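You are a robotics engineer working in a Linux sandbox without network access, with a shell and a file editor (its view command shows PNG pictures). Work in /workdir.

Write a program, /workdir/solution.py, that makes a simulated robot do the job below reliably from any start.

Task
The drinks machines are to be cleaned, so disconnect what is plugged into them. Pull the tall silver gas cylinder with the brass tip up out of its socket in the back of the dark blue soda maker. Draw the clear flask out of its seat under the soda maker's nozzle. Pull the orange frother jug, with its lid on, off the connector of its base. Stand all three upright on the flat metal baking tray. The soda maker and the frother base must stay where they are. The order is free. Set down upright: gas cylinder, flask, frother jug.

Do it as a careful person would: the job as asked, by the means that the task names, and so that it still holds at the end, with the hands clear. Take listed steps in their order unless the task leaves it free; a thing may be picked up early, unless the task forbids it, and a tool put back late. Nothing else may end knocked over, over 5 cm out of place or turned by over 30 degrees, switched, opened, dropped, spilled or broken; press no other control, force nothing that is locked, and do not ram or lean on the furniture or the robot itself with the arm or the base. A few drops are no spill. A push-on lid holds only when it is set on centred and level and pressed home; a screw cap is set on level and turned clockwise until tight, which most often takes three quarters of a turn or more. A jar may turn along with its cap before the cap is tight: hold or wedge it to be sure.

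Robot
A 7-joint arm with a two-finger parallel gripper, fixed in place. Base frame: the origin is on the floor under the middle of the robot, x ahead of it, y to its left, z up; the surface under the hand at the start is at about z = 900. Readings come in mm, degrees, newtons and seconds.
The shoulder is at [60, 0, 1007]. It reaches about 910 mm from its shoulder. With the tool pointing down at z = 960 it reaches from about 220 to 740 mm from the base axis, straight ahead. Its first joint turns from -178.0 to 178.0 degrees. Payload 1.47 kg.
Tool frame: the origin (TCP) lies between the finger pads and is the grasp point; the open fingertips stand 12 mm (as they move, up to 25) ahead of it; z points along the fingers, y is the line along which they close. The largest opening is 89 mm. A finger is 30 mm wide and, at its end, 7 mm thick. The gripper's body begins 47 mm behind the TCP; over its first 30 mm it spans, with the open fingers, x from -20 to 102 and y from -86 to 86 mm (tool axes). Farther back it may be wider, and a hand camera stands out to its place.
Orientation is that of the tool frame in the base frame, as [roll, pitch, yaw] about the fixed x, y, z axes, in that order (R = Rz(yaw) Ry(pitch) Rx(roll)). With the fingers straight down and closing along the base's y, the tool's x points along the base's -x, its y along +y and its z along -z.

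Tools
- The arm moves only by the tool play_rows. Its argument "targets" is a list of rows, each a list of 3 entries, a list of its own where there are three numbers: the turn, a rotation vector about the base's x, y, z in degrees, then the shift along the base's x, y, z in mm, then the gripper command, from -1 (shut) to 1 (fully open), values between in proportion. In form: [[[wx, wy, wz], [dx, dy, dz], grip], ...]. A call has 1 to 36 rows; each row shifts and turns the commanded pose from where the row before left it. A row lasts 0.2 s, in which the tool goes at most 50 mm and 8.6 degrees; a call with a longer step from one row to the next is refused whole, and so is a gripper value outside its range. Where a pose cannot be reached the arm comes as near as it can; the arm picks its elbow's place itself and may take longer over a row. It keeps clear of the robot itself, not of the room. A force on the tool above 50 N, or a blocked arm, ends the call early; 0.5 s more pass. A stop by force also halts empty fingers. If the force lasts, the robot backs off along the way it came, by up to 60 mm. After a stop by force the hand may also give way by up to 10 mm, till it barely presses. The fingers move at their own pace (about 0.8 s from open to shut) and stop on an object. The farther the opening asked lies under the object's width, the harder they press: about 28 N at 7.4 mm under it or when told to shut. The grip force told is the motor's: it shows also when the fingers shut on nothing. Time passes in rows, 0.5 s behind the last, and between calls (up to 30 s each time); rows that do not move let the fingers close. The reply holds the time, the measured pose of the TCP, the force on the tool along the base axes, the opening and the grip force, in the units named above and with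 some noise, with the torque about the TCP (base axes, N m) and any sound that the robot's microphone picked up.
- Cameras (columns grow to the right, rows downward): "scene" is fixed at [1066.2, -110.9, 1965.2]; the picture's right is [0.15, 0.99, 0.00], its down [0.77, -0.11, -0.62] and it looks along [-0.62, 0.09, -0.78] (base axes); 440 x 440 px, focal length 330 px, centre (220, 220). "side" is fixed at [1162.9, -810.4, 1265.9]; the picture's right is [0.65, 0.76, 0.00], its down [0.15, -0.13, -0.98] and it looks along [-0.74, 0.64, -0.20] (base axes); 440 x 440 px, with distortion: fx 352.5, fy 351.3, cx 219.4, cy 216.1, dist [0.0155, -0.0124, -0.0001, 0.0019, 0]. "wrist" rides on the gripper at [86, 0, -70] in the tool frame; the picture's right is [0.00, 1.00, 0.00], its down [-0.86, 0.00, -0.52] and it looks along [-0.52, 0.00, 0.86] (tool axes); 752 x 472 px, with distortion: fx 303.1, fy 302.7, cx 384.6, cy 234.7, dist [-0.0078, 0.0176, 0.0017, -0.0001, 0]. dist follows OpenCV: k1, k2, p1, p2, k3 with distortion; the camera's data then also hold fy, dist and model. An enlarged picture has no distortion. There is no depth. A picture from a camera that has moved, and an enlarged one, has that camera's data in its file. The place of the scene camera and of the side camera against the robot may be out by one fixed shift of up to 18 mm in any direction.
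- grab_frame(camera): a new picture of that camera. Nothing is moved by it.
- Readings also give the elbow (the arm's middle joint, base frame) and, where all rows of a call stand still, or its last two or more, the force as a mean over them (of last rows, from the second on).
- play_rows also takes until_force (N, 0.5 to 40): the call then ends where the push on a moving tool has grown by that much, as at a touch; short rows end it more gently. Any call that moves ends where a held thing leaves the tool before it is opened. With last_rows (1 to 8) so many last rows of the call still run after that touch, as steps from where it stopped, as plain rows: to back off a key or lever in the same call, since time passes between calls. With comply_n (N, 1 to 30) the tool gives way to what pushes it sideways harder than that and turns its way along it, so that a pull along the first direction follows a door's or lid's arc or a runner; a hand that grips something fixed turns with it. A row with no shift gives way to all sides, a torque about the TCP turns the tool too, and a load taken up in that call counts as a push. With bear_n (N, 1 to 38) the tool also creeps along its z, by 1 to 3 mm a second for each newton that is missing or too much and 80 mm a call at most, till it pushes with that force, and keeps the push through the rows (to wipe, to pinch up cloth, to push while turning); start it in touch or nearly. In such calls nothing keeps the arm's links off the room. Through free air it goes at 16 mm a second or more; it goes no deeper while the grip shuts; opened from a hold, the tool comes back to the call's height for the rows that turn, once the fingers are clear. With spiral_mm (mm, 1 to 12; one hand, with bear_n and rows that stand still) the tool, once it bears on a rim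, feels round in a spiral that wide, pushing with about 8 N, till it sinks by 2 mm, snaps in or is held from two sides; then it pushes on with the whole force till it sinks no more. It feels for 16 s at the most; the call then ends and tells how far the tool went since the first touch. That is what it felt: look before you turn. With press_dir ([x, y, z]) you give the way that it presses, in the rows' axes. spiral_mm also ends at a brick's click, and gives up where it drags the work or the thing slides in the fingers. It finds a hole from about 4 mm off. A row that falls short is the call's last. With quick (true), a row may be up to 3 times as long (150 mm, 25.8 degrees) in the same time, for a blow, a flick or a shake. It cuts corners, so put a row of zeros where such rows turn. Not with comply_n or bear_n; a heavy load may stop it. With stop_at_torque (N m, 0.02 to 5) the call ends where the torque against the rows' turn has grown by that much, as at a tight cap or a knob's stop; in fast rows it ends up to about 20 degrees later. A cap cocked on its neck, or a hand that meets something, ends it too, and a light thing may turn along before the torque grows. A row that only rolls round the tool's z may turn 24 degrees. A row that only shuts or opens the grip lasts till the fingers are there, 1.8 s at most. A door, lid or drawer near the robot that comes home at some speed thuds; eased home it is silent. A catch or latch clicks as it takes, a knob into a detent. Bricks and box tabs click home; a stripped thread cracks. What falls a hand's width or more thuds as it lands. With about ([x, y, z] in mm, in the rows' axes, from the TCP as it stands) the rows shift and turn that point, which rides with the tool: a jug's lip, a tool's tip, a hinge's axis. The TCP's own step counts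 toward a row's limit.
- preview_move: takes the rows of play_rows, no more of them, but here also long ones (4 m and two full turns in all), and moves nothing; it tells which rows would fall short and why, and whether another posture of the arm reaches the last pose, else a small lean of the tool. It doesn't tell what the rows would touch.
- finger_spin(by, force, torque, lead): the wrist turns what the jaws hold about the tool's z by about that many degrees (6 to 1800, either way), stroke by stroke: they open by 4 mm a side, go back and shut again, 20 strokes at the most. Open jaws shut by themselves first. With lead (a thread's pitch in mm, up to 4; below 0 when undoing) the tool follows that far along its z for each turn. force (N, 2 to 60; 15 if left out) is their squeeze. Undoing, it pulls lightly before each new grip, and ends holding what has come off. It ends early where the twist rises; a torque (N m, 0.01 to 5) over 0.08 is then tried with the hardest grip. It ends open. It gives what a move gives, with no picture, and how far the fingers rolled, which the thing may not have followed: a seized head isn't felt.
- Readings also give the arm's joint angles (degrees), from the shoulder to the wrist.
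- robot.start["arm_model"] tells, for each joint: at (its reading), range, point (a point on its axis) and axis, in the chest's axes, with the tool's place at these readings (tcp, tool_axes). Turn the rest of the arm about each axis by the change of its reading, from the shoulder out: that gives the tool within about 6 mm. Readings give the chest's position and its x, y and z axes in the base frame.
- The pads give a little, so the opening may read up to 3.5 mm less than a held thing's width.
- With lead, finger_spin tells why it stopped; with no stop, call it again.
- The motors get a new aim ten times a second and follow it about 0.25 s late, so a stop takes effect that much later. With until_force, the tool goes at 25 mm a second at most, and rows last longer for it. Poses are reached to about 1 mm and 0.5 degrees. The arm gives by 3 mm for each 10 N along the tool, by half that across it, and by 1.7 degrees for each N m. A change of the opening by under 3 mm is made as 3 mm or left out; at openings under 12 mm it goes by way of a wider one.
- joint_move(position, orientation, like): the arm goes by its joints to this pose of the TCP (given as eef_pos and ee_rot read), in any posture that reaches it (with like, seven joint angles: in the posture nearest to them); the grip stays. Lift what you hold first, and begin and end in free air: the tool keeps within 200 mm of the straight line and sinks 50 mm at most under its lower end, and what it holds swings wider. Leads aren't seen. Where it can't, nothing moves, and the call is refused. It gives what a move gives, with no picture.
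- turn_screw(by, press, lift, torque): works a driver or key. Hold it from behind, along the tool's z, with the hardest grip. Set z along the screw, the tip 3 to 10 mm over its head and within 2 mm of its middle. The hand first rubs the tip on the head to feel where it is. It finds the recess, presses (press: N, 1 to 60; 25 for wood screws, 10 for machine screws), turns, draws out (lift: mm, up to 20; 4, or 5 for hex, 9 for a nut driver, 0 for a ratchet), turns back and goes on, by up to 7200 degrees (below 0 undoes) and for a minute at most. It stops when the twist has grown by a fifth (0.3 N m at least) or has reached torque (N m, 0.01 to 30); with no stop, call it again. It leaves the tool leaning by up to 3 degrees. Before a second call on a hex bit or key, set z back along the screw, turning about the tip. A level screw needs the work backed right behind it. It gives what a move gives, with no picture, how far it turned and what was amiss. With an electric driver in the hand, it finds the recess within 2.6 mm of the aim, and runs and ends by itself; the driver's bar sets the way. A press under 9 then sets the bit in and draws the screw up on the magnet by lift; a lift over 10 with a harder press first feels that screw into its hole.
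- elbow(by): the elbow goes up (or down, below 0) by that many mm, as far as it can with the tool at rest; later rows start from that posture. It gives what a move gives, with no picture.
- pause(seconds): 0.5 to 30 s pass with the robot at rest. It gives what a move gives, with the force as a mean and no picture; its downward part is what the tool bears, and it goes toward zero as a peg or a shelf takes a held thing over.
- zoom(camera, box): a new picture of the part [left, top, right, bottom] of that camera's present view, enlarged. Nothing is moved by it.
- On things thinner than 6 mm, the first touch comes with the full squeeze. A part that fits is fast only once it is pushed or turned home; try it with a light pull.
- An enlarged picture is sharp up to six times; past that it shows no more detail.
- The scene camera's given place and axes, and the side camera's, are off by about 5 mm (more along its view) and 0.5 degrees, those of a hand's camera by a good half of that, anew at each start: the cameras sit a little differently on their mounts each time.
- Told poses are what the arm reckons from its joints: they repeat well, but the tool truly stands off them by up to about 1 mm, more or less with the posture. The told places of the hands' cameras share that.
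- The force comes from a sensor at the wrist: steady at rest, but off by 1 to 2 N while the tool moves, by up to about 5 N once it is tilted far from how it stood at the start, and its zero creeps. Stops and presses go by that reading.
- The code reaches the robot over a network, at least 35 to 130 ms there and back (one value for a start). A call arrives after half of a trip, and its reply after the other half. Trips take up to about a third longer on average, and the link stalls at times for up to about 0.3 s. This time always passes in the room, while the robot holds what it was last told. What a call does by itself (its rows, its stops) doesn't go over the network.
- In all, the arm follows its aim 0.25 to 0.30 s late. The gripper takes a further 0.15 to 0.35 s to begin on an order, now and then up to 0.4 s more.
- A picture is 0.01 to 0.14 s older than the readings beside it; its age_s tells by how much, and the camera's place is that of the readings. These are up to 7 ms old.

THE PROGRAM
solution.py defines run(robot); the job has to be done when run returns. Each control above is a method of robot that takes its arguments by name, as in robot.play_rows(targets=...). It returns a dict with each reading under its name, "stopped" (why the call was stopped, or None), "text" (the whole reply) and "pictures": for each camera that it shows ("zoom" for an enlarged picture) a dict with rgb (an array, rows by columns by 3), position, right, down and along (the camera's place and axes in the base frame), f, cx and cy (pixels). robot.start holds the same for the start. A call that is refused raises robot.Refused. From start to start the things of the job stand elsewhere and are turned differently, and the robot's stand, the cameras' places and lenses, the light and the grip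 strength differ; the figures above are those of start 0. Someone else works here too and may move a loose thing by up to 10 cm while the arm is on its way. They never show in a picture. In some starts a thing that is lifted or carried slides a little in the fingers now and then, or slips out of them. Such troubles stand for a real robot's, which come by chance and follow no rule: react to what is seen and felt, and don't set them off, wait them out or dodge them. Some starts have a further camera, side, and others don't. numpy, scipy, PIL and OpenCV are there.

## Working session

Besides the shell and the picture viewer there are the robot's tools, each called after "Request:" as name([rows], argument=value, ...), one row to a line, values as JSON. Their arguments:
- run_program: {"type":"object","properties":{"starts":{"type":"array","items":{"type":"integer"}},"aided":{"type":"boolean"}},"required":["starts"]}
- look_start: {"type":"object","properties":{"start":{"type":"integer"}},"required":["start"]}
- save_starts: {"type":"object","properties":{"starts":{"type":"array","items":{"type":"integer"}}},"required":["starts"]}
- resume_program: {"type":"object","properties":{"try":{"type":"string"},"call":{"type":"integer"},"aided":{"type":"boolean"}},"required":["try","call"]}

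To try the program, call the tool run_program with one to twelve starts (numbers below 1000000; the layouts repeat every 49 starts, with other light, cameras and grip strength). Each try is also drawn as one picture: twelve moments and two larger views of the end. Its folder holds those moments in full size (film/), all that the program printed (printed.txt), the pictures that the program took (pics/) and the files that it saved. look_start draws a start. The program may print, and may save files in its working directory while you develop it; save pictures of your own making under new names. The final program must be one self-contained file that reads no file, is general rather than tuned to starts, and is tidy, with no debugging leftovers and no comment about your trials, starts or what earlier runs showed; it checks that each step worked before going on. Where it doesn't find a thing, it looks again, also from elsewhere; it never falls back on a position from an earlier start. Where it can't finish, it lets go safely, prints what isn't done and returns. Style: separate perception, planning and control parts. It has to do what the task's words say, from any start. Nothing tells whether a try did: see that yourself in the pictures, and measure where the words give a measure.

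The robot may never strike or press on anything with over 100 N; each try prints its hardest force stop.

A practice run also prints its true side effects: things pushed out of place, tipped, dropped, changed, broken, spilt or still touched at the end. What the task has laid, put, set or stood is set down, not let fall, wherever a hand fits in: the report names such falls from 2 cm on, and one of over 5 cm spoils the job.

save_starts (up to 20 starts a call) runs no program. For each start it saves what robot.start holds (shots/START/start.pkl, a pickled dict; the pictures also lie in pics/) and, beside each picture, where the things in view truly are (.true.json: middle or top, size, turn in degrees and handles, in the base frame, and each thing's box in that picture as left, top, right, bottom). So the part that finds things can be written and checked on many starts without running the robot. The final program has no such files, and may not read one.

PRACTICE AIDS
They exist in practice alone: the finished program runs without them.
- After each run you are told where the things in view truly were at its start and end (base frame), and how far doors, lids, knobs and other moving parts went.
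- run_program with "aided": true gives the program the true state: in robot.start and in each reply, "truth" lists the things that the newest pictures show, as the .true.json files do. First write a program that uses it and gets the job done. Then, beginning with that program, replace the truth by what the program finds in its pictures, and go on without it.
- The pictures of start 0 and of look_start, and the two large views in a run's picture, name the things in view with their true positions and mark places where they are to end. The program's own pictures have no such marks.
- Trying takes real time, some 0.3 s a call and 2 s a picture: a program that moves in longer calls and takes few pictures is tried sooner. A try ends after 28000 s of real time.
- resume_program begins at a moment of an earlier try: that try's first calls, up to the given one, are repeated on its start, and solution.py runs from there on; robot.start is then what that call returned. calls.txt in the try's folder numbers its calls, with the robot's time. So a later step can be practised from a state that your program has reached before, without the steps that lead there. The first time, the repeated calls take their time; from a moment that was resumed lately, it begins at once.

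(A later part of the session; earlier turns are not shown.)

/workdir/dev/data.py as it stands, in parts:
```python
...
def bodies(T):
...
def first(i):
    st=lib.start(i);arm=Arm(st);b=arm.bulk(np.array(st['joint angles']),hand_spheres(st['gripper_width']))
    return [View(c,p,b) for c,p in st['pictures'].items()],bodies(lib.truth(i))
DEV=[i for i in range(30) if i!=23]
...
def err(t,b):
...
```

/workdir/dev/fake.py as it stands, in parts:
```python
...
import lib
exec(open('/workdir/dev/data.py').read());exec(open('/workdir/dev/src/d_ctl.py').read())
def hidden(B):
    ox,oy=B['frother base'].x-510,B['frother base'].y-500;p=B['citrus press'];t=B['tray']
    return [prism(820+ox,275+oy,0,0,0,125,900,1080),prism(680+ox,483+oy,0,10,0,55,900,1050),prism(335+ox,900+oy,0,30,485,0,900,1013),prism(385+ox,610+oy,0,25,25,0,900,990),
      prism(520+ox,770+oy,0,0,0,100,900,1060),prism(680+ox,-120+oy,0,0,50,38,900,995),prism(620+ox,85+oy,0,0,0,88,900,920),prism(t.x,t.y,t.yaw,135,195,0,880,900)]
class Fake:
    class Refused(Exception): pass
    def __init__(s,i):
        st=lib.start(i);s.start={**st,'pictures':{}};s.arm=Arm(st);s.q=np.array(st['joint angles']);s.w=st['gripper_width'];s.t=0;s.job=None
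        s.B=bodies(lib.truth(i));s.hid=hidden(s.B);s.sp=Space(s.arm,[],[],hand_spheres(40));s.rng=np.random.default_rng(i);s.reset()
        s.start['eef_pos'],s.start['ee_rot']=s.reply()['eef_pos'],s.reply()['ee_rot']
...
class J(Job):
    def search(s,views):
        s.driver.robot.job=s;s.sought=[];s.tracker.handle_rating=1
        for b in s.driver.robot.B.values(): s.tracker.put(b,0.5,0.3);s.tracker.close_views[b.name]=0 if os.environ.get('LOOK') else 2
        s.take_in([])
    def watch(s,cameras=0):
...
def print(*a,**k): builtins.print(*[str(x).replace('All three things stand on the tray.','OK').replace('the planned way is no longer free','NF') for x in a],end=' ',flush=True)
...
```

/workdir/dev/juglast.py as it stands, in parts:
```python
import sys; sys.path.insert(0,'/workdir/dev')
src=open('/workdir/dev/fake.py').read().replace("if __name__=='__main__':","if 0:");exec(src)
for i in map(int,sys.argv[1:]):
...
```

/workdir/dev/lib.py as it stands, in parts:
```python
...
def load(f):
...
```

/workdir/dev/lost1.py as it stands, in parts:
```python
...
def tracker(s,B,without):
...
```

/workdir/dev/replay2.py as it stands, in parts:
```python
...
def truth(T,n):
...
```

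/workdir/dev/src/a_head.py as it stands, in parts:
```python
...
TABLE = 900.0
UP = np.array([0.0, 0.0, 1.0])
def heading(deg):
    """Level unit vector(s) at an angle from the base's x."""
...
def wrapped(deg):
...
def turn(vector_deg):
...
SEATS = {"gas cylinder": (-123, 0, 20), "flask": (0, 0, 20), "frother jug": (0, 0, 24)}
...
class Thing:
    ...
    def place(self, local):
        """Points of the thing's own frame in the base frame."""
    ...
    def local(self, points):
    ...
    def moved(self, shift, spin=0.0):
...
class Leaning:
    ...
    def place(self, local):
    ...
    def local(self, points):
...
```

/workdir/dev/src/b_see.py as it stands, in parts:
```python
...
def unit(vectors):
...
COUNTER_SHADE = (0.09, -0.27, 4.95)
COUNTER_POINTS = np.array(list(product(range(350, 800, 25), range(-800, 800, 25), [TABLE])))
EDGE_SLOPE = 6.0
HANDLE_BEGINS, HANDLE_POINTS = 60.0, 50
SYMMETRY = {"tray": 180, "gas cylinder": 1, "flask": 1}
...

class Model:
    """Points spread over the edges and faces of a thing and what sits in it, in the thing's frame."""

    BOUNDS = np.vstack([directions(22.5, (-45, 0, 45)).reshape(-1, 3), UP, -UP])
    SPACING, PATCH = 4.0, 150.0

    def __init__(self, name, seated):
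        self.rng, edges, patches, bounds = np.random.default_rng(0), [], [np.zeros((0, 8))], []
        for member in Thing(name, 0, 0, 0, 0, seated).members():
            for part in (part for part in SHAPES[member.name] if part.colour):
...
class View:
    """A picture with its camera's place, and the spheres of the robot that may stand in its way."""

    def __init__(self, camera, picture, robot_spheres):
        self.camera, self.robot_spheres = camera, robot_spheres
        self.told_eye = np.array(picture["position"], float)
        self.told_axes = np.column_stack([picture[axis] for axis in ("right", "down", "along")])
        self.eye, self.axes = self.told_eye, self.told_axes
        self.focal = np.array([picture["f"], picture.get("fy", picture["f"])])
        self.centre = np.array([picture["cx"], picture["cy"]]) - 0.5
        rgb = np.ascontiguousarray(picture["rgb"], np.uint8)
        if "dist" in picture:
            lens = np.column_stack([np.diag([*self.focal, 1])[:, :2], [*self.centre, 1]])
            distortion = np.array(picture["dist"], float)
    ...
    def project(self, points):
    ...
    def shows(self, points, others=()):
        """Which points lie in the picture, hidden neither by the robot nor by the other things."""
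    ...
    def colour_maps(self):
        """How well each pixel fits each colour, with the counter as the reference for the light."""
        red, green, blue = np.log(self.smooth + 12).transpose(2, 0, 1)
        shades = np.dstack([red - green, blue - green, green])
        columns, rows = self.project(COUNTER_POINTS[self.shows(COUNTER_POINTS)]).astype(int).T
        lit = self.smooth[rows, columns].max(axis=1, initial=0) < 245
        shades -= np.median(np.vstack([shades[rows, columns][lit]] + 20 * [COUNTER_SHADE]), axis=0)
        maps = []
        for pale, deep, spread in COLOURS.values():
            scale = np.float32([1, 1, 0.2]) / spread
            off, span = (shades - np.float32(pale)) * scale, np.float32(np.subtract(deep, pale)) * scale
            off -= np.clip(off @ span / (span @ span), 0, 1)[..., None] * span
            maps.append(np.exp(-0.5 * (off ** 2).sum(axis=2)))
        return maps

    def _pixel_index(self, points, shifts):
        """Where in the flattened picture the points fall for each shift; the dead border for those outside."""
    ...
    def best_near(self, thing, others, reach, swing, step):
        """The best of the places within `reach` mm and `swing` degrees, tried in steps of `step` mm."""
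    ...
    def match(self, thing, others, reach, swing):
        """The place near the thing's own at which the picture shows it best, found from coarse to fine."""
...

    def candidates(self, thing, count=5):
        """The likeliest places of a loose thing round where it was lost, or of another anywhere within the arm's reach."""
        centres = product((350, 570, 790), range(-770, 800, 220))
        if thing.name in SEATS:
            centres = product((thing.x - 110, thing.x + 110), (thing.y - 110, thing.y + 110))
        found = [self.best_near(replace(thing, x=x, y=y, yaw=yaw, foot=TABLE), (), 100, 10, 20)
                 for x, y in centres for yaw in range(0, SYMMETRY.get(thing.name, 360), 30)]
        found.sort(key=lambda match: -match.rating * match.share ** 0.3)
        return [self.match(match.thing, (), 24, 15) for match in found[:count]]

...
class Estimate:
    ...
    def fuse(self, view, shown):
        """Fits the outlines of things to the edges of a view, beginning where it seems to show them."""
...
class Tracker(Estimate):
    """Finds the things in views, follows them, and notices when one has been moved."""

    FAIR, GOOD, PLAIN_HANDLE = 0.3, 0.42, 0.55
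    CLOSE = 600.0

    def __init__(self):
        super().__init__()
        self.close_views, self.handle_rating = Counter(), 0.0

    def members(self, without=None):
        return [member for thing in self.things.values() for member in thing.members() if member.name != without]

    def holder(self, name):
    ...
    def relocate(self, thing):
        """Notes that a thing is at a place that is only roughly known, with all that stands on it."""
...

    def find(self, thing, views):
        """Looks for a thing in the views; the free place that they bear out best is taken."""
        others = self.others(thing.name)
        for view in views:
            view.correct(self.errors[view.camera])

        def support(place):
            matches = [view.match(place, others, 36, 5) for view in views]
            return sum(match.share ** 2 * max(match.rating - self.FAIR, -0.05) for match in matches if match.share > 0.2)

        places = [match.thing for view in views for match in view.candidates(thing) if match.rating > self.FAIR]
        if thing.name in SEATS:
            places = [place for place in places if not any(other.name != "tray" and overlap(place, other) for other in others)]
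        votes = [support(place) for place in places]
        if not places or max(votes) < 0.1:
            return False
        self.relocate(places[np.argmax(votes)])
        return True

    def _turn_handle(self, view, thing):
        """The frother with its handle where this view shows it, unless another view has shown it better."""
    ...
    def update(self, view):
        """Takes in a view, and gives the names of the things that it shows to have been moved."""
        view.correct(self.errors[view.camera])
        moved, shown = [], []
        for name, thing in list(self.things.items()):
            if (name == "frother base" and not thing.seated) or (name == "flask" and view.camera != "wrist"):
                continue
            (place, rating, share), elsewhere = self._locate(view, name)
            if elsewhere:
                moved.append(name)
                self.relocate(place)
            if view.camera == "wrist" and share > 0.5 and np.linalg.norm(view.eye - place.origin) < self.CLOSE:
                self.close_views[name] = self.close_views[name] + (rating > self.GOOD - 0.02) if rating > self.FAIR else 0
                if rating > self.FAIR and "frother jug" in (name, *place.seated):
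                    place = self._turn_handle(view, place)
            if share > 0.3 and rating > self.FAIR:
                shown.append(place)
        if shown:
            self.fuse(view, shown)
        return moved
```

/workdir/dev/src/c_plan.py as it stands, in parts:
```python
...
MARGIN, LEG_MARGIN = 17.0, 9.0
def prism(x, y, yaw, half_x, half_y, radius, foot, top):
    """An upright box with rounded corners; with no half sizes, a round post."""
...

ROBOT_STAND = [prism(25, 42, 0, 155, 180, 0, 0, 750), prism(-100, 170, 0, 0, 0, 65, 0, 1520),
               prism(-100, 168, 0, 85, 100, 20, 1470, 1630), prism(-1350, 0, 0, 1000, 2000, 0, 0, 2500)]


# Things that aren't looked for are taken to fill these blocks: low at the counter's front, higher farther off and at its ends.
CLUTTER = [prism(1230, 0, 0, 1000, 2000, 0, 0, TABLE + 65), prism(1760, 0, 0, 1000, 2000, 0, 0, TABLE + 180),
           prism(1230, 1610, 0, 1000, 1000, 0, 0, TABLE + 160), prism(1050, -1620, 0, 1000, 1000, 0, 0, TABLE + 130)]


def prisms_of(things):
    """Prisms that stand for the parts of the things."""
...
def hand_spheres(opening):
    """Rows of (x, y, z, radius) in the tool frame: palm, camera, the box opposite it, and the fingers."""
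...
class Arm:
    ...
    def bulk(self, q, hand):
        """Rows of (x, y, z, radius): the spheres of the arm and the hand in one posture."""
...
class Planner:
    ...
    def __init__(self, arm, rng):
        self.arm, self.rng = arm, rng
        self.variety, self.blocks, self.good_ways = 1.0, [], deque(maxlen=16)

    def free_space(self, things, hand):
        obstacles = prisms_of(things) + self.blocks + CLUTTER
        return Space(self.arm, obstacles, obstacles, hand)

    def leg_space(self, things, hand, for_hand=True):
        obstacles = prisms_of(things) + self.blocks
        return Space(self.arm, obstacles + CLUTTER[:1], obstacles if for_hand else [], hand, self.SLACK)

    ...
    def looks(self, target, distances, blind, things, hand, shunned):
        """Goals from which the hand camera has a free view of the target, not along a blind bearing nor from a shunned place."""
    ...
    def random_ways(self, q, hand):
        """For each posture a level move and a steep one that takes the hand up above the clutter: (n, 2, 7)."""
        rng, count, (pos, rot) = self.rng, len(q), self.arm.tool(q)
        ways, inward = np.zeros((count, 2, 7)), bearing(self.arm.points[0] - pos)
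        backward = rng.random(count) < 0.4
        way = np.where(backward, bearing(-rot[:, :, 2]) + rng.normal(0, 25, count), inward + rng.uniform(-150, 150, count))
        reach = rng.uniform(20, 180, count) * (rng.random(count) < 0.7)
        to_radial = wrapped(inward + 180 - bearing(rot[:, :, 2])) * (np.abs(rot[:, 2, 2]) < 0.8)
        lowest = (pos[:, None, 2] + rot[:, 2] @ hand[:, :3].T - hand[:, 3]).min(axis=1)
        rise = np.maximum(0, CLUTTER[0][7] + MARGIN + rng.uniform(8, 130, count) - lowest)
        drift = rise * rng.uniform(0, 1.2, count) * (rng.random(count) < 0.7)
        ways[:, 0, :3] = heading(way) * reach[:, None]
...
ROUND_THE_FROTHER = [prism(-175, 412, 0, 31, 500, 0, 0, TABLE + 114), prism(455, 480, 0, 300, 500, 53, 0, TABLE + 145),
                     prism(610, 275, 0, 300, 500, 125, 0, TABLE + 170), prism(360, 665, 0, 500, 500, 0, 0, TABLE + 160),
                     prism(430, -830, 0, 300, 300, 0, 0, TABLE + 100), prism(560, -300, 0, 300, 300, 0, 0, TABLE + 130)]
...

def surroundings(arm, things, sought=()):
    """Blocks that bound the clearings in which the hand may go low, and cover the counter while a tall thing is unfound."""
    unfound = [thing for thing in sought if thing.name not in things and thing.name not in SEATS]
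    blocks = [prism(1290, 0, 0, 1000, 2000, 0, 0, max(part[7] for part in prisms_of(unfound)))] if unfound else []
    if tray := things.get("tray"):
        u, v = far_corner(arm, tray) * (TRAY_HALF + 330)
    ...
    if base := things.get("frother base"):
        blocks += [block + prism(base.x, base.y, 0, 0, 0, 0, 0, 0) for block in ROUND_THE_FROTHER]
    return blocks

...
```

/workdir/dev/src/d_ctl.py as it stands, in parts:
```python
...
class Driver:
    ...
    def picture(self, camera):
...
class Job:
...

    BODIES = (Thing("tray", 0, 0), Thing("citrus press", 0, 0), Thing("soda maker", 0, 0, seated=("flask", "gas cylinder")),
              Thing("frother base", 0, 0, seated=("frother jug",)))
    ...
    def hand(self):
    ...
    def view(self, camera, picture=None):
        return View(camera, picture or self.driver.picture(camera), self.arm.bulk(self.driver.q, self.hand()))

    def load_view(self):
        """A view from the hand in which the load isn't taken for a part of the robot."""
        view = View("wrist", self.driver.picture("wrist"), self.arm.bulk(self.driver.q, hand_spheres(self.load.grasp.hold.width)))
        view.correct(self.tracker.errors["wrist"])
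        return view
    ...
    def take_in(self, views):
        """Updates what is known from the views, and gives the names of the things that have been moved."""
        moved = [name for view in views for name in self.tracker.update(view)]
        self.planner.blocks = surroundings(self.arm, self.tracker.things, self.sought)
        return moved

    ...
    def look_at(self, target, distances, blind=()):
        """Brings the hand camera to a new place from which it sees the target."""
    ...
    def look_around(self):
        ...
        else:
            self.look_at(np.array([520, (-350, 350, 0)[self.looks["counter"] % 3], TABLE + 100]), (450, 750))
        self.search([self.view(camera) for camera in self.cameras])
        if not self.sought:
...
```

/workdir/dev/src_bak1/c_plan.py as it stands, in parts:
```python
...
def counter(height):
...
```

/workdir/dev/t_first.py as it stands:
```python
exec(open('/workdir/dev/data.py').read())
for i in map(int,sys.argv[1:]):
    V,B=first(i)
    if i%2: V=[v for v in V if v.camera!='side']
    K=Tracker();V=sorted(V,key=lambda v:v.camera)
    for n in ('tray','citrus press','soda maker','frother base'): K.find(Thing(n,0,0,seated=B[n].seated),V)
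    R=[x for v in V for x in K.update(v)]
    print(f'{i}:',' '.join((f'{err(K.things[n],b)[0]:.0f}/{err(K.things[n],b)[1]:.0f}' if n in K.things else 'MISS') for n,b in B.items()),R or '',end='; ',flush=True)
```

View /tmp/a.png

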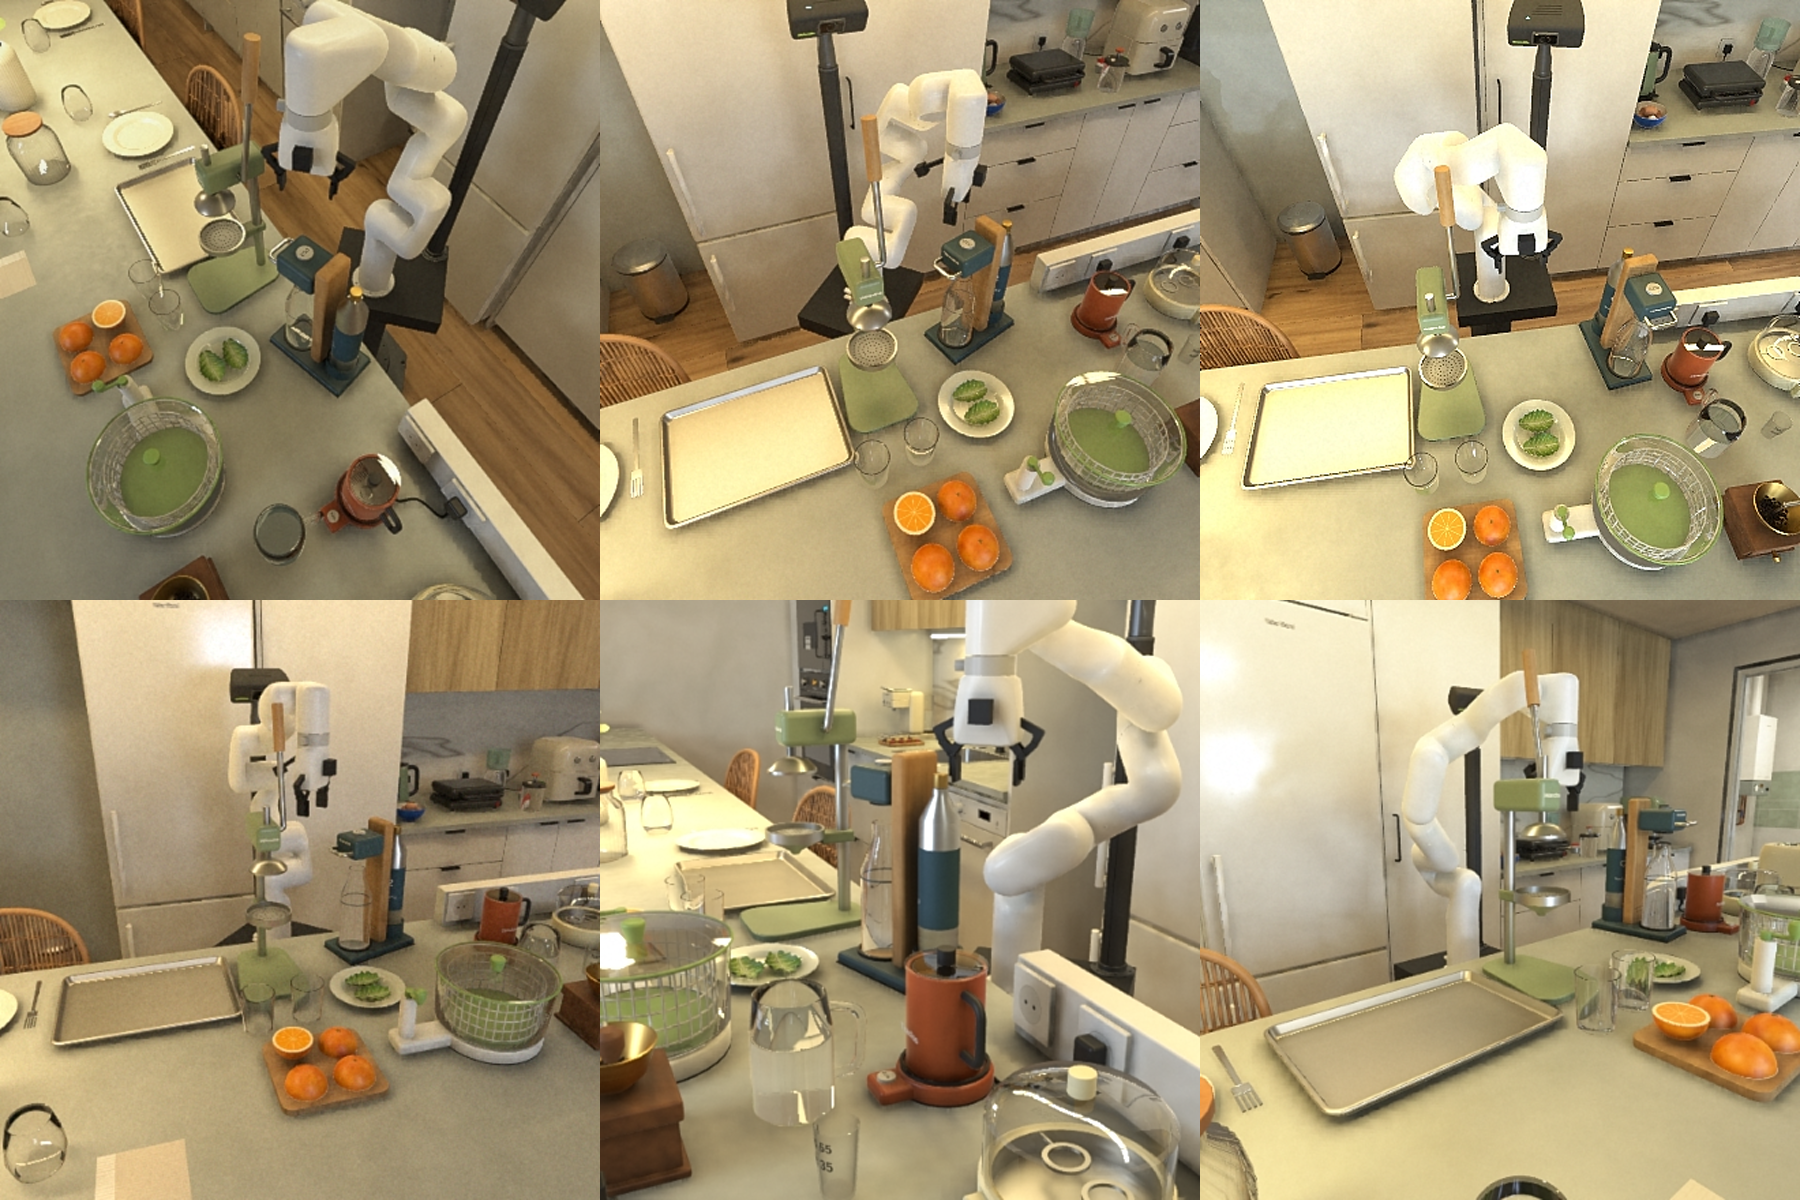

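```bash
cd /workdir && cat > dev/edge.py <<'E'
exec(open('/workdir/dev/data.py').read())
import time
YAWS=np.arange(-180,180,0.5);DS=np.arange(200,460,4.)
def votes(v):
    edges=cv2.GaussianBlur(v.edge_map,(0,0),1);edges[[0,-1]]=edges[:,[0,-1]]=0;edges=edges.reshape(-1,2).T
    out=[]
    for yaw in YAWS:
        n,t=heading(yaw),heading(yaw+90)
        line=TABLE*UP+np.arange(-900,901,15)[:,None]*t
        a,b=v.project(line[[58,62]]+330*n);x,y=unit(b-a)@[[0,1],[-1,0]]
        idx=v._pixel_index(line,DS[:,None]*n)
        r=np.clip(edges[0,idx]*(x*x-y*y)+edges[1,idx]*2*x*y,-0.5,1).mean(axis=1)*(v.eye@n>DS+150)
        out.append(r)
    return np.array(out)
for i in [i for i in range(49) if i!=23]+[96,145,194,243]:
    V,B=first(i);true=B['citrus press'].yaw;o=[]
    for v in V:
        if v.camera=='wrist': continue
        t=time.time();R=votes(v);r=R.max(1);k=r.argmax();far=np.abs(wrapped(YAWS-true))>8
        o.append(f'{v.camera[:2]} {wrapped(YAWS[k]-true):5.1f} d{DS[R[k].argmax()]:.0f} {r[~far].max():.2f}/{r[far].max():.2f}')
    print(i,*o,end=' | ' if i%2==0 else '\n')
print(time.time()-t)
E
python3 dev/edge.py
```

```text
0 sc   1.0 d340 0.52/0.34 si   0.0 d340 0.31/0.26 | 1 sc   1.0 d292 0.39/0.21 si -23.5 d216 0.27/0.35
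2 sc   1.5 d300 0.35/0.28 si  -0.5 d316 0.32/0.19 | 3 sc   1.0 d272 0.46/0.27 si  -0.5 d288 0.28/0.20
4 sc  -0.5 d364 0.49/0.26 si  -1.5 d368 0.42/0.27 | 5 sc   0.5 d360 0.42/0.29 si   0.0 d356 0.43/0.23
6 sc   2.5 d280 0.47/0.29 si  -1.0 d320 0.32/0.19 | 7 sc   1.5 d220 0.43/0.32 si  -1.5 d240 0.42/0.35
8 sc  -0.5 d304 0.55/0.34 si   0.0 d296 0.42/0.31 | 9 sc   0.0 d320 0.37/0.25 si   1.5 d300 0.41/0.19
10 sc   0.0 d340 0.51/0.29 si  37.0 d292 -0.00/0.09 | 11 sc   1.5 d236 0.38/0.26 si  32.5 d372 -0.00/0.14
12 sc   1.0 d340 0.40/0.28 si  -1.0 d352 0.44/0.31 | 13 sc  -0.5 d252 0.69/0.27 si  59.0 d444 0.00/0.09
14 sc   1.0 d312 0.52/0.35 si  -0.5 d292 0.45/0.30 | 15 sc   0.5 d252 0.38/0.29 si -22.0 d220 0.22/0.36
16 sc   0.5 d288 0.42/0.27 si   1.5 d280 0.37/0.33 | 17 sc  81.0 d304 0.00/0.12 si  -3.0 d280 0.21/0.18
18 sc   0.5 d356 0.48/0.21 si   0.0 d360 0.33/0.24 | 19 sc   0.0 d240 0.38/0.30 si   0.0 d244 0.33/0.28
20 sc  77.5 d340 -0.00/0.11 si   0.0 d244 0.46/0.29 | 21 sc  -0.5 d272 0.53/0.40 si  -1.0 d264 0.43/0.33
22 sc   0.5 d268 0.41/0.25 si -92.0 d200 -0.00/0.19 | 24 sc  -0.5 d360 0.59/0.23 si  -0.5 d360 0.36/0.24 | 25 sc   1.0 d308 0.41/0.25 si -12.5 d440 0.34/0.34
26 sc   1.0 d304 0.45/0.27 si   0.0 d308 0.28/0.24 | 27 sc  -1.0 d268 0.54/0.27 si  -4.5 d292 0.35/0.30
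28 sc   1.0 d260 0.53/0.29 si  -1.0 d264 0.38/0.29 | 29 sc   0.5 d268 0.49/0.37 si  -1.0 d264 0.41/0.32
30 sc   0.0 d316 0.45/0.21 si  -1.5 d280 0.47/0.34 | 31 sc  22.5 d284 -0.00/0.18 si  -0.5 d296 0.31/0.29
32 sc  -2.0 d260 0.40/0.27 si  -1.0 d252 0.44/0.31 | 33 sc   1.0 d296 0.54/0.27 si   0.0 d288 0.36/0.29
34 sc   0.5 d352 0.45/0.32 si  -0.5 d360 0.39/0.24 | 35 sc   0.0 d308 0.49/0.32 si  -0.5 d320 0.40/0.23
36 sc   0.0 d248 0.41/0.30 si   0.5 d244 0.27/0.24 | 37 sc -20.5 d276 0.00/0.24 si  -0.5 d288 0.52/0.26
38 sc   0.0 d356 0.60/0.29 si  41.0 d204 0.00/0.09 | 39 sc   0.0 d340 0.36/0.23 si   0.0 d348 0.49/0.27
40 sc  92.0 d400 -0.00/0.07 si -12.5 d356 0.26/0.26 | 41 sc  -0.5 d360 0.41/0.38 si  -1.0 d352 0.29/0.26
42 sc   0.5 d288 0.52/0.34 si   0.5 d300 0.39/0.34 | 43 sc   1.0 d236 0.40/0.25 si  -1.0 d240 0.45/0.31
44 sc   0.0 d316 0.37/0.26 si  -1.5 d312 0.33/0.27 | 45 sc   0.5 d320 0.48/0.26 si   0.0 d320 0.42/0.27
46 sc   1.5 d288 0.49/0.27 si -32.0 d200 -0.00/0.16 | 47 sc  -0.5 d272 0.47/0.33 si  -0.5 d240 0.37/0.31
48 sc  -1.5 d324 0.30/0.19 si  -1.0 d264 0.44/0.15 | 96 sc   0.5 d248 0.40/0.30 si   0.0 d312 0.30/0.28 | 145 sc  -1.0 d248 0.38/0.29 si  -1.5 d236 0.37/0.34
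194 sc  -0.5 d256 0.48/0.31 si   0.0 d256 0.35/0.28 | 243 sc  -1.0 d236 0.46/0.26 si  50.0 d332 0.00/0.22
0.15418791770935059
```

```bash
cd /workdir && (time python3 dev/t_first.py $(seq 0 22) 24 > /tmp/a.txt) 2>&1 | grep real & cd /workdir && python3 dev/t_first.py $(seq 25 48) 96 145 194 243 > /tmp/b.txt; wait; cat /tmp/a.txt /tmp/b.txt; echo; grep -h "see" runs/044_start2*/printed.txt | grep -o "ress [-0-9./d]*" | awk -F'[ /]' '{a=$3<0?-$3:$3; h[int(a*2)/2]++} END{for(k in h) print k,h[k]}' | sort -n | tr '\n' ';'; grep -h "TRUTH" runs/0[34]*/printed.txt | grep -v -E "flask|cylinder|jug" | cut -c1-150 | head -30
```

```text
real	3m29.591s
0: 0/-0 1/28 2/-0 2/-0 ; 1: 3/-0 5/-1 4/-0 3/0 ; 2: 3/-1 3/-0 6/-0 2/0 ; 3: 4/-0 4/52 4/0 3/-0 ; 4: 7/0 7/-1 5/-0 6/0 ; 5: 3/0 4/1 4/0 5/1 ; 6: 4/-1 4/178 4/0 2/-1 ; 7: 5/-0 6/152 2/0 2/0 ; 8: 3/0 2/1 3/0 4/0 ; 9: 6/-0 6/-1 4/-0 3/-0 ; 10: 2/-0 2/0 5/-0 3/1 ; 11: 1/0 2/89 2/0 2/1 ; 12: 3/-1 3/72 3/-0 4/-0 ; 13: 4/-0 3/1 6/-0 5/-0 ; 14: 4/0 4/-0 4/-0 4/-1 ; 15: 6/0 4/-1 7/0 6/0 ; 16: 2/0 3/0 0/0 1/-0 ; 17: 3/0 3/-1 4/0 2/0 ; 18: 0/0 2/-6 1/0 1/1 ; 19: 4/1 4/11 4/1 3/-0 ; 20: 3/0 3/-0 8/-1 5/2 ; 21: 3/-0 3/0 4/-0 3/0 ; 22: 0/2 2/0 6/-0 3/0 ; 24: 4/-0 5/-0 2/-0 2/0 ; 25: 2/-0 1/1 4/-0 2/-0 ; 26: 2/0 2/56 5/0 3/0 ; 27: 3/-0 2/1 10/-1 4/-0 ; 28: 3/-0 3/-1 6/-0 5/0 ; 29: 3/0 2/1 6/0 6/1 ; 30: 6/0 7/-1 8/0 8/0 ; 31: 2/1 3/-1 2/0 1/1 ; 32: 6/1 7/89 2/0 3/0 ; 33: 3/0 3/131 2/0 3/0 ; 34: 4/-0 4/-1 5/-0 6/0 ; 35: 5/0 5/-2 6/0 3/1 ; 36: 4/0 5/-0 5/0 4/-0 ; 37: 7/0 8/-32 6/0 5/0 ; 38: 5/0 7/-92 1/-0 1/1 ; 39: 2/-0 4/0 3/0 3/0 ; 40: 5/0 7/-1 3/0 5/0 ; 41: 1/0 2/-1 2/0 1/-0 ; 42: 2/0 3/0 1/0 2/-0 ; 43: 2/0 3/-1 1/0 2/0 ; 44: 1/0 1/-0 1/-0 1/0 ; 45: 4/0 5/36 1/0 4/1 ; 46: 1/-0 3/0 0/0 0/0 ; 47: 7/-2 15/-4 1081/-2 2/0 ; 48: 6/-0 7/1 5/-0 6/-0 ; 96: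 1/-0 2/-1 297/-81 1/0 ; 145: 3/0 3/-0 1513/0 4/0 ; 194: 2/0 1/0 1494/-1 3/0 ; 243: 3/0 3/0 1476/-2 4/0 ; 
0 461;0.5 122;1 39;1.5 1;
```

```bash
cd /workdir && python3 - <<'E'
def sub(f,*pairs):
    s=open(f).read()
    for a,b in pairs:
        assert s.count(a)==1,(f,a,s.count(a))
        s=s.replace(a,b)
    open(f,'w').write(s)
sub('dev/src/b_see.py',
('''COUNTER_POINTS = np.array(list(product(range(350, 800, 25), range(-800, 800, 25), [TABLE])))
''','''# From the robot's foot, facing the counter: points of its top, and the middles of the squares that a search goes through.
COUNTER_POINTS = list(product(range(350, 800, 25), range(-800, 800, 25), [0]))
ON_THE_COUNTER = list(product(range(350, 800, 220), range(-770, 800, 220), [0]))
BESIDE_THE_ROBOT = list(product((-310, -90, 130), (-770, -550, -330, 330, 550, 770), [0]))
'''),
('''    """A picture with its camera's place, and the spheres of the robot that may stand in its way."""

    def __init__(self, camera, picture, robot_spheres):
        self.camera, self.robot_spheres = camera, robot_spheres
''','''    """A picture of the counter with its camera's place, and the spheres of the robot that may stand in its way."""

    def __init__(self, camera, picture, robot_spheres, counter):
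        self.camera, self.robot_spheres, self.counter_points = camera, robot_spheres, counter.place(COUNTER_POINTS)
'''),
('self.project(COUNTER_POINTS[self.shows(COUNTER_POINTS)])','self.project(self.counter_points[self.shows(self.counter_points)])'),
('''    def candidates(self, thing, count=5):
        """The likeliest places of a loose thing round where it was lost, or of another anywhere within the arm's reach."""
        centres = product((350, 570, 790), range(-770, 800, 220))
        if thing.name in SEATS:
            centres = product((thing.x - 110, thing.x + 110), (thing.y - 110, thing.y + 110))
''','''    def candidates(self, thing, squares, count=5):
        """The likeliest places of a thing within these squares."""
'''),
('for x, y in centres for yaw','for x, y, _ in squares for yaw'),
('''    """Finds the things in views, follows them, and notices when one has been moved."""
''','''    """Finds the things in views, follows them, and notices when one has been moved.

    `counter` is a frame at the robot's foot that faces the counter. It is taken from the press, which stands square on that.
    """
'''),
('''        self.close_views, self.handle_rating = Counter(), 0.0
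''','''        self.counter, self.close_views, self.handle_rating = Thing("counter", 0, 0), Counter(), 0.0
'''),
('''    def find(self, thing, views):
''','''    def _squares(self, thing):
        """Where a thing is sought: a loose one round where it was lost, the press to all sides, the rest on the counter."""
        if thing.name in SEATS:
            return thing.origin + list(product((-110, 110), (-110, 110), [0]))
        return self.counter.place(ON_THE_COUNTER + (BESIDE_THE_ROBOT if thing.name == "citrus press" else []))

    def _face_counter(self, within):
        """Turns the counter's frame to the press, unless that would be by more than so many degrees."""
        press = self.things.get("citrus press")
        if press and abs(wrapped(press.yaw - self.counter.yaw)) <= within:
            self.counter = replace(self.counter, yaw=press.yaw)

    def find(self, thing, views):
'''),
('''        places = [match.thing for view in views for match in view.candidates(thing) if match.rating > self.FAIR]
''','''        squares = self._squares(thing)
        places = [match.thing for view in views for match in view.candidates(thing, squares) if match.rating > self.FAIR]
'''),
('''        self.relocate(places[np.argmax(votes)])
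''','''        self.relocate(places[np.argmax(votes)])
        if thing.name == "citrus press":
            self._face_counter(within=180)
'''),
('''            self.fuse(view, shown)
        return moved''','''            self.fuse(view, shown)
            self._face_counter(within=8)
        return moved'''))
sub('dev/src/c_plan.py',
('''ROBOT_STAND = [prism(25, 42, 0, 155, 180, 0, 0, 750), prism(-100, 170, 0, 0, 0, 65, 0, 1520),
               prism(-100, 168, 0, 85, 100, 20, 1470, 1630), prism(-1350, 0, 0, 1000, 2000, 0, 0, 2500)]


# Things that aren't looked for are taken to fill these blocks: low at the counter's front, higher farther off and at its ends.
CLUTTER = [prism(1230, 0, 0, 1000, 2000, 0, 0, TABLE + 65), prism(1760, 0, 0, 1000, 2000, 0, 0, TABLE + 180),
           prism(1230, 1610, 0, 1000, 1000, 0, 0, TABLE + 160), prism(1050, -1620, 0, 1000, 1000, 0, 0, TABLE + 130)]
''','''def placed(prisms, frame):
    """Prisms that are given in a thing's frame, in the base frame."""
    return [np.r_[frame.place([u, v, 0])[:2], yaw + np.radians(frame.yaw), sizes] for u, v, yaw, *sizes in prisms]


ROBOT_STAND = [prism(25, 42, 0, 155, 180, 0, 0, 750), prism(-100, 170, 0, 0, 0, 65, 0, 1520),
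               prism(-100, 168, 0, 85, 100, 20, 1470, 1630)]
# From the robot's foot, facing the counter: the cupboards behind, and the counter with a layer for things that aren't looked for.
LOW_CLUTTER = TABLE + 65
FURNITURE = [prism(-1350, 0, 0, 1000, 2000, 0, 0, 2500), prism(1230, 0, 0, 1000, 2000, 0, 0, LOW_CLUTTER)]
# Farther off and at the counter's ends such things are taken to be higher.
CLUTTER = [prism(1760, 0, 0, 1000, 2000, 0, 0, TABLE + 180), prism(1230, 1610, 0, 1000, 1000, 0, 0, TABLE + 160),
           prism(1050, -1620, 0, 1000, 1000, 0, 0, TABLE + 130)]
'''),
('''        self.variety, self.blocks, self.good_ways = 1.0, [], deque(maxlen=16)

    def free_space(self, things, hand):
        obstacles = prisms_of(things) + self.blocks + CLUTTER
''','''        self.variety, self.good_ways = 1.0, deque(maxlen=16)
        self.furniture, self.clutter, self.blocks = [], [], []

    def furnish(self, counter, things, sought):
        """Lays out the room round the things that have been found."""
        self.furniture, self.clutter = placed(FURNITURE, counter), placed(CLUTTER, counter)
        self.blocks = surroundings(self.arm, counter, things, sought)

    def free_space(self, things, hand):
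        obstacles = prisms_of(things) + self.blocks + self.furniture + self.clutter
'''),
('obstacles + CLUTTER[:1], obstacles if','obstacles + self.furniture, obstacles if'),
('CLUTTER[0][7] + MARGIN','LOW_CLUTTER + MARGIN'),
('def surroundings(arm, things, sought=()):','def surroundings(arm, counter, things, sought):'),
('''    blocks = [prism(1290, 0, 0, 1000, 2000, 0, 0, max(part[7] for part in prisms_of(unfound)))] if unfound else []
''','''    cover = [prism(1290, 0, 0, 1000, 2000, 0, 0, max(part[7] for part in prisms_of(unfound)))] if unfound else []
    blocks = placed(cover, counter)
'''),
('''        blocks += [block + prism(base.x, base.y, 0, 0, 0, 0, 0, 0) for block in ROUND_THE_FROTHER]
''','''        blocks += placed(ROUND_THE_FROTHER, replace(counter, x=base.x, y=base.y))
'''))
sub('dev/src/d_ctl.py',
('''BODIES = (Thing("tray", 0, 0), Thing("citrus press", 0, 0), ''','''BODIES = (Thing("citrus press", 0, 0), Thing("tray", 0, 0), '''),
('''        return View(camera, picture or self.driver.picture(camera), self.arm.bulk(self.driver.q, self.hand()))
''','''        robot_spheres = self.arm.bulk(self.driver.q, self.hand())
        return View(camera, picture or self.driver.picture(camera), robot_spheres, self.tracker.counter)
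'''),
('''        view = View("wrist", self.driver.picture("wrist"), self.arm.bulk(self.driver.q, hand_spheres(self.load.grasp.hold.width)))
''','''        robot_spheres = self.arm.bulk(self.driver.q, hand_spheres(self.load.grasp.hold.width))
        view = View("wrist", self.driver.picture("wrist"), robot_spheres, self.tracker.counter)
'''),
('''        self.planner.blocks = surroundings(self.arm, self.tracker.things, self.sought)
''','''        self.planner.furnish(self.tracker.counter, self.tracker.things, self.sought)
'''),
('''            self.look_at(np.array([520, (-350, 350, 0)[self.looks["counter"] % 3], TABLE + 100]), (450, 750))
''','''            self.look_at(self.tracker.counter.place([520, (-350, 350, 0)[self.looks["counter"] % 3], 100]), (450, 750))
'''))
sub('dev/data.py',("View(c,p,b) for","View(c,p,b,Thing('counter',0,0)) for"))
sub('dev/fake.py',
("def hidden(B):\n","def hidden(B):\n    C=Thing('counter',0,0,B['citrus press'].yaw)\n    return placed(hidden0({n:replace(t,x=C.local(t.origin)[0],y=C.local(t.origin)[1],yaw=t.yaw-C.yaw) for n,t in B.items()}),C)\ndef hidden0(B):\n"),
("s.B=bodies(lib.truth(i));","R=Thing('r',0,0,float(os.environ.get('ROT',0)));s.B={n:t.moved(R.place(t.origin*[1,1,0])-t.origin,R.yaw) for n,t in bodies(lib.truth(i)).items()};"),
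("        s.take_in([])","        s.tracker._face_counter(180);s.take_in([])"))
E
cat > dev/t_first.py <<'E'
exec(open('/workdir/dev/data.py').read())
import time
ROT=float(os.environ.get('ROT',0));R=Thing('r',0,0,ROT,0)
for i in map(int,sys.argv[1:]):
    V,B=first(i)
    for v in V:
        v.told_eye=R.place(v.told_eye);v.told_axes=turn(UP*ROT)@v.told_axes;v.robot_spheres=np.c_[R.place(v.robot_spheres[:,:3]),v.robot_spheres[:,3]]
    B={n:t.moved(R.place(t.origin)-t.origin,ROT) for n,t in B.items()}
    if (i+int(os.environ.get('ODD',0)))%2: V=[v for v in V if v.camera!='side']
    K=Tracker();V=sorted(V,key=lambda v:v.camera)
    for n in ('citrus press','tray','soda maker','frother base'): K.find(Thing(n,0,0,seated=B[n].seated),V)
    c0=K.counter.yaw
    M=[x for v in V for x in K.update(v)]
    print(f'{i}:',' '.join((f'{err(K.things[n],b)[0]:.0f}' if n in K.things else 'MISS') for n,b in B.items()),f'c{wrapped(c0-B["citrus press"].yaw):.0f}>{wrapped(K.counter.yaw-B["citrus press"].yaw):.0f}',*M,end='; ',flush=True)
E
(python3 dev/t_first.py $(seq 0 22) 24 25 26 > /tmp/a.txt &  python3 dev/t_first.py $(seq 27 48) 96 145 194 243 > /tmp/b.txt; wait); cat /tmp/a.txt /tmp/b.txt
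```

```text
0: 1 2 2 1 c-0>-0; 1: 3 5 4 3 c1>0; 2: 3 3 6 2 c0>0; 3: 4 4 3 3 c0>-0; 4: 7 7 6 7 c-1>0; 5: 4 5 3 5 c0>0; 6: 3 4 4 2 c2>-1; 7: 6 6 2 3 c-2>0; 8: 3 3 3 3 c-2>0; 9: 6 6 4 3 c2>-0; 10: 2 2 4 3 c-2>1; 11: 1 1 2 2 c7>1; 12: 4 2 4 4 c-1>-0; 13: 4 3 6 5 c1>-0; 14: 4 5 5 4 c-1>-1; 15: 6 4 7 6 c16>16; 16: 2 3 0 1 c-1>-0; 17: 3 3 4 2 c-1>0; 18: 1 1 1 1 c1>1; 19: 3 4 4 3 c1>-0; 20: 3 3 9 5 c1>2; 21: 3 3 4 3 c1>0; 22: 0 2 7 4 c1>0; 24: 4 5 2 2 c-1>0; 25: 2 1 4 2 c-0>-0; 26: 2 1 5 3 c-2>0; 27: 3 2 10 4 c1>-0; 28: 3 4 6 5 c2>0; 29: 3 2 6 6 c2>1; 30: 6 7 8 7 c-5>0; 31: 2 3 1 1 c0>1; 32: 5 7 1 3 c0>0; 33: 3 3 2 3 c0>0; 34: 4 4 6 6 c0>0; 35: 5 5 6 3 c1>1; 36: 4 5 5 5 c-0>-0; 37: 7 8 6 5 c-1>0; 38: 5 6 1 1 c3>1; 39: 2 3 3 3 c1>1; 40: 5 6 2 4 c-4>0; 41: 1 2 2 1 c-1>-0; 42: 3 3 1 2 c1>-0; 43: 2 3 1 2 c1>0; 44: 1 1 1 1 c-6>0; 45: 4 6 1 4 c3>1; 46: 1 3 0 1 c-0>0; 47: 3 MISS 4 3 c2>0; 48: 7 8 5 6 c-1>-0; 96: 1 3 2 1 c-1>0; 145: 3 4 2 4 c-1>0; 194: 3 3 4 4 c-2>-0; 243: 3 3 4 3 c-2>0; 
```

```bash
cd /workdir && cat > dev/sub.py <<'E'
def sub(f,*pairs):
    s=open(f).read()
    for a,b in pairs:
        assert s.count(a)==1,(f,a,s.count(a))
        s=s.replace(a,b)
    open(f,'w').write(s)
E
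python3 - <<'E'
exec(open('dev/sub.py').read())
sub('dev/src/b_see.py',
('''        self.counter, self.close_views, self.handle_rating = Thing("counter", 0, 0), Counter(), 0.0
''','''        self.counter, self.counter_doubt = Thing("counter", 0, 0), 180.0
        self.close_views, self.handle_rating = Counter(), 0.0
'''),
('''    def _face_counter(self, within):
        """Turns the counter's frame to the press, unless that would be by more than so many degrees."""
        press = self.things.get("citrus press")
        if press and abs(wrapped(press.yaw - self.counter.yaw)) <= within:
            self.counter = replace(self.counter, yaw=press.yaw)
''','''    def _face_counter(self):
        """Turns the counter's frame as the press becomes better known, but not when someone turns the press."""
        press, slot = self.things.get("citrus press"), self.slots["citrus press"][2]
        if press and abs(wrapped(press.yaw - self.counter.yaw)) <= self.counter_doubt:
            self.counter = replace(self.counter, yaw=press.yaw)
            self.counter_doubt = min(self.counter_doubt, 5 + 5 * np.sqrt(self.covariance[slot, slot]))
'''),
('''        if thing.name == "citrus press":
            self._face_counter(within=180)
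''','''        self._face_counter()
'''),
('self._face_counter(within=8)','self._face_counter()'))
E
cat > /tmp/t.py <<'E'
exec(open('/workdir/dev/data.py').read())
for i in (15,47):
  for yaw in ((0,) if i==15 else (0,-45)):
    V,B=first(i);v=[v for v in V if v.camera=='scene'][0];C=Thing('c',0,0,yaw);v.counter_points=C.place(COUNTER_POINTS)
    n='citrus press' if i==15 else 'frother base';t=B[n]
    print(i,yaw,'true',v.match(t,(),36,5)[1:],[(round(m.thing.x-t.x),round(m.thing.y-t.y),round(m.thing.yaw-t.yaw),round(m.rating,2)) for m in v.candidates(t,Thing('c',0,0,B['citrus press'].yaw).place(ON_THE_COUNTER))])
    w=[v for v in V if v.camera=='wrist'][0];print('  wrist',w.match(t,(),36,5)[1:])
E
python3 /tmp/t.py; python3 dev/t_first.py 15 11
```

```text
15 0 true (0.6151515917983713, np.float64(1.0)) [(-7, -4, 0, 0.62), (-7, -4, 360, 0.62), (-1, 16, 16, 0.45), (-5, -4, -2, 0.6), (-3, -2, 361, 0.61)]
  wrist (0.6163980884091665, np.float64(0.5324675324675324))
47 0 true (0.5368912191592746, np.float64(1.0)) [(111, -149, 255, 0.27), (127, -143, 4, 0.24), (131, -141, -19, 0.23), (127, -143, 69, 0.22), (123, -145, -60, 0.24)]
  wrist (0.0, np.float64(0.18620689655172415))
47 -45 true (0.5336601343802482, np.float64(1.0)) [(111, -149, 255, 0.28), (127, -143, 4, 0.25), (131, -141, -19, 0.25), (115, -145, -63, 0.24), (123, -145, 73, 0.24)]
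  wrist (0.0, np.float64(0.18620689655172415))
15: 6 4 7 6 c16>0; 11: 1 1 2 2 c7>1; 
```

```bash
cd /workdir && python3 - <<'E'
exec(open('dev/sub.py').read())
sub('dev/src/b_see.py',
('''    def candidates(self, thing, squares, count=5):
        """The likeliest places of a thing within these squares."""
        found = [self.best_near(replace(thing, x=x, y=y, yaw=yaw, foot=TABLE), (), 100, 10, 20)
                 for x, y, _ in squares for yaw in range(0, SYMMETRY.get(thing.name, 360), 30)]
        found.sort(key=lambda match: -match.rating * match.share ** 0.3)
        return [self.match(match.thing, (), 24, 15) for match in found[:count]]
''','''    def candidates(self, thing, squares):
        """The likeliest places of a thing, at most two from each of these squares."""
        found = []
        for x, y, _ in squares:
            turned = [replace(thing, x=x, y=y, yaw=yaw, foot=TABLE) for yaw in range(0, SYMMETRY.get(thing.name, 360), 30)]
            found += likeliest([self.best_near(guess, (), 100, 10, 20) for guess in turned], 2)
        return [self.match(match.thing, (), 24, 15) for match in likeliest(found, 8)]
'''),
('''class Model:
''','''def likeliest(matches, count):
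    return sorted(matches, key=lambda match: -match.rating * match.share ** 0.3)[:count]


class Model:
'''))
E
python3 /tmp/t.py; (ODD=1 python3 dev/t_first.py $(seq 0 22) 24 25 26 > /tmp/a.txt &  ODD=1 python3 dev/t_first.py $(seq 27 48) 96 145 194 243 > /tmp/b.txt; wait); cat /tmp/a.txt /tmp/b.txt
```

```text
15 0 true (0.6151515917983713, np.float64(1.0)) [(-7, -4, 0, 0.62), (-7, -4, 360, 0.62), (-5, -4, -2, 0.6), (-3, -2, 361, 0.61), (245, 214, -8, 0.22), (107, 218, 6, 0.17), (295, 214, 274, 0.14), (103, 178, 29, 0.17)]
  wrist (0.6163980884091665, np.float64(0.5324675324675324))
47 0 true (0.5368912191592746, np.float64(1.0)) [(111, -149, 255, 0.27), (127, -143, 4, 0.24), (10, 0, 140, 0.49), (12, 0, 84, 0.49), (10, 0, 184, 0.49), (10, 0, 139, 0.48), (-184, -610, 198, 0.22), (-184, -610, 177, 0.22)]
  wrist (0.0, np.float64(0.18620689655172415))
47 -45 true (0.5336601343802482, np.float64(1.0)) [(111, -149, 255, 0.28), (127, -143, 4, 0.25), (12, 0, 84, 0.49), (12, 0, 145, 0.47), (10, 0, 139, 0.47), (10, 0, 167, 0.48), (-184, -610, 198, 0.22), (-184, -610, 177, 0.22)]
  wrist (0.0, np.float64(0.18620689655172415))
0: 2 2 1 1 c0>-0; 1: 3 4 4 4 c1>0; 2: 4 4 5 3 c0>0; 3: 4 3 3 3 c10>0; 4: 7 7 3 5 c-1>0; 5: 3 4 3 4 c0>1; 6: 5 6 4 1 c1>-0; 7: 6 7 2 3 c-1>0; 8: 4 2 3 4 c1>0; 9: 6 5 4 3 c2>-0; 10: 2 2 6 3 c-2>-0; 11: 2 3 2 2 c7>2; 12: 4 3 2 3 c-1>0; 13: 2 1 4 4 c1>0; 14: 4 5 4 4 c-2>-1; 15: 5 5 7 5 c0>0; 16: 3 5 1 2 c-1>-0; 17: 3 4 3 3 c17>1; 18: 0 1 2 0 c1>1; 19: 5 5 3 4 c7>-0; 20: 3 2 8 5 c1>1; 21: 2 2 3 3 c1>0; 22: 1 1 6 3 c1>0; 24: 5 6 3 2 c-1>1; 25: 2 2 3 3 c-0>-0; 26: 2 2 5 3 c0>0; 27: 4 3 11 6 c-0>-0; 28: 3 3 7 5 c2>0; 29: 3 1 5 5 c-1>1; 30: 6 7 8 8 c0>0; 31: 1 2 1 0 c-1>0; 32: 7 8 1 4 c0>1; 33: 4 4 2 4 c0>0; 34: 3 3 4 4 c0>0; 35: 5 4 5 3 c1>0; 36: 4 5 5 5 c-0>-0; 37: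 5 6 5 4 c-1>-0; 38: 5 7 1 0 c0>0; 39: 2 3 2 3 c0>1; 40: 4 5 1 3 c-1>0; 41: 1 2 1 2 c1>-0; 42: 3 4 1 2 c0>-0; 43: 2 4 3 2 c2>0; 44: 1 1 2 1 c-1>0; 45: 4 5 2 4 c-1>1; 46: 2 3 2 1 c-1>0; 47: 2 3 3 3 c2>0; 48: 6 7 5 5 c-1>-0; 96: 2 4 6 3 c0>1; 145: 3 4 3 3 c-1>-0; 194: 3 3 8 4 c-1>0; 243: 4 5 2 4 c-4>1; 
```

```bash
cd /workdir && sed -i 's/_face_counter(180)/_face_counter()/' dev/fake.py && ( (for r in 45 -45 90 -90; do echo; echo ROT $r; ROT=$r python3 dev/t_first.py 1 3 11 15 17 20 31 40; done) > /tmp/a.txt &  timeout 560 python3 dev/fake.py 47 96 145 194 > /tmp/b.txt 2>&1; wait); cat /tmp/a.txt; echo; cat /tmp/b.txt
```

```text
ROT 45
1: 3 5 4 3 c1>0; 3: 3 3 3 3 c1>-0; 11: 1 2 3 2 c2>1; 15: 6 4 7 5 c0>-0; 17: 3 3 5 2 c-1>0; 20: 3 3 8 5 c1>2; 31: 2 3 2 1 c0>0; 40: 4 6 1 3 c-4>1; 
ROT -45
1: 3 5 4 3 c1>0; 3: 3 3 3 3 c-0>-0; 11: 2 1 2 2 c1>1; 15: 6 4 7 5 c0>-0; 17: 4 4 2 3 c-3>1; 20: 3 2 30 5 c2>2; 31: 1 3 2 1 c0>0; 40: 4 6 3 2 c-1>0; 
ROT 90
1: 3 5 4 4 c-2>-0; 3: 4 3 4 3 c0>-0; 11: 2 2 2 2 c2>1; 15: 6 5 7 5 c0>-0; 17: 3 3 4 2 c-2>0; 20: 3 3 8 5 c1>2; 31: 2 3 1 1 c0>1; 40: 5 6 4 5 c-4>0; 
ROT -90
1: 3 5 4 4 c-2>-0; 3: 4 4 3 3 c0>-0; 11: 1 5 1316 MISS c90>90; 15: 6 5 7 5 c1>-0; 17: 4 4 2 3 c-1>1; 20: 3 3 7 5 c1>2; 31: 2 3 2 2 c11>1; 40: 5 6 3 3 c-0>0; 
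47 <384+634> Traceback (most recent call last):
  File "/workdir/dev/fake.py", line 87, in <module>
    print(f'{i:2d}');J(Fake(i)).run();builtins.print()
                     ~~~~~~~~~~~~~~^^
  File "<string>", line 101, in run
  File "<string>", line 115, in step
  File "/workdir/dev/fake.py", line 64, in deliver
    L=s.load;r=s.driver.robot;t=time.time();super().deliver();w=L.grasp
                                            ~~~~~~~~~~~~~~~^^
  File "<string>", line 398, in deliver
  File "<string>", line 378, in check_hang
  File "<string>", line 156, in load_view
  File "<string>", line 57, in picture
AttributeError: 'Fake' object has no attribute 'grab_frame'
```

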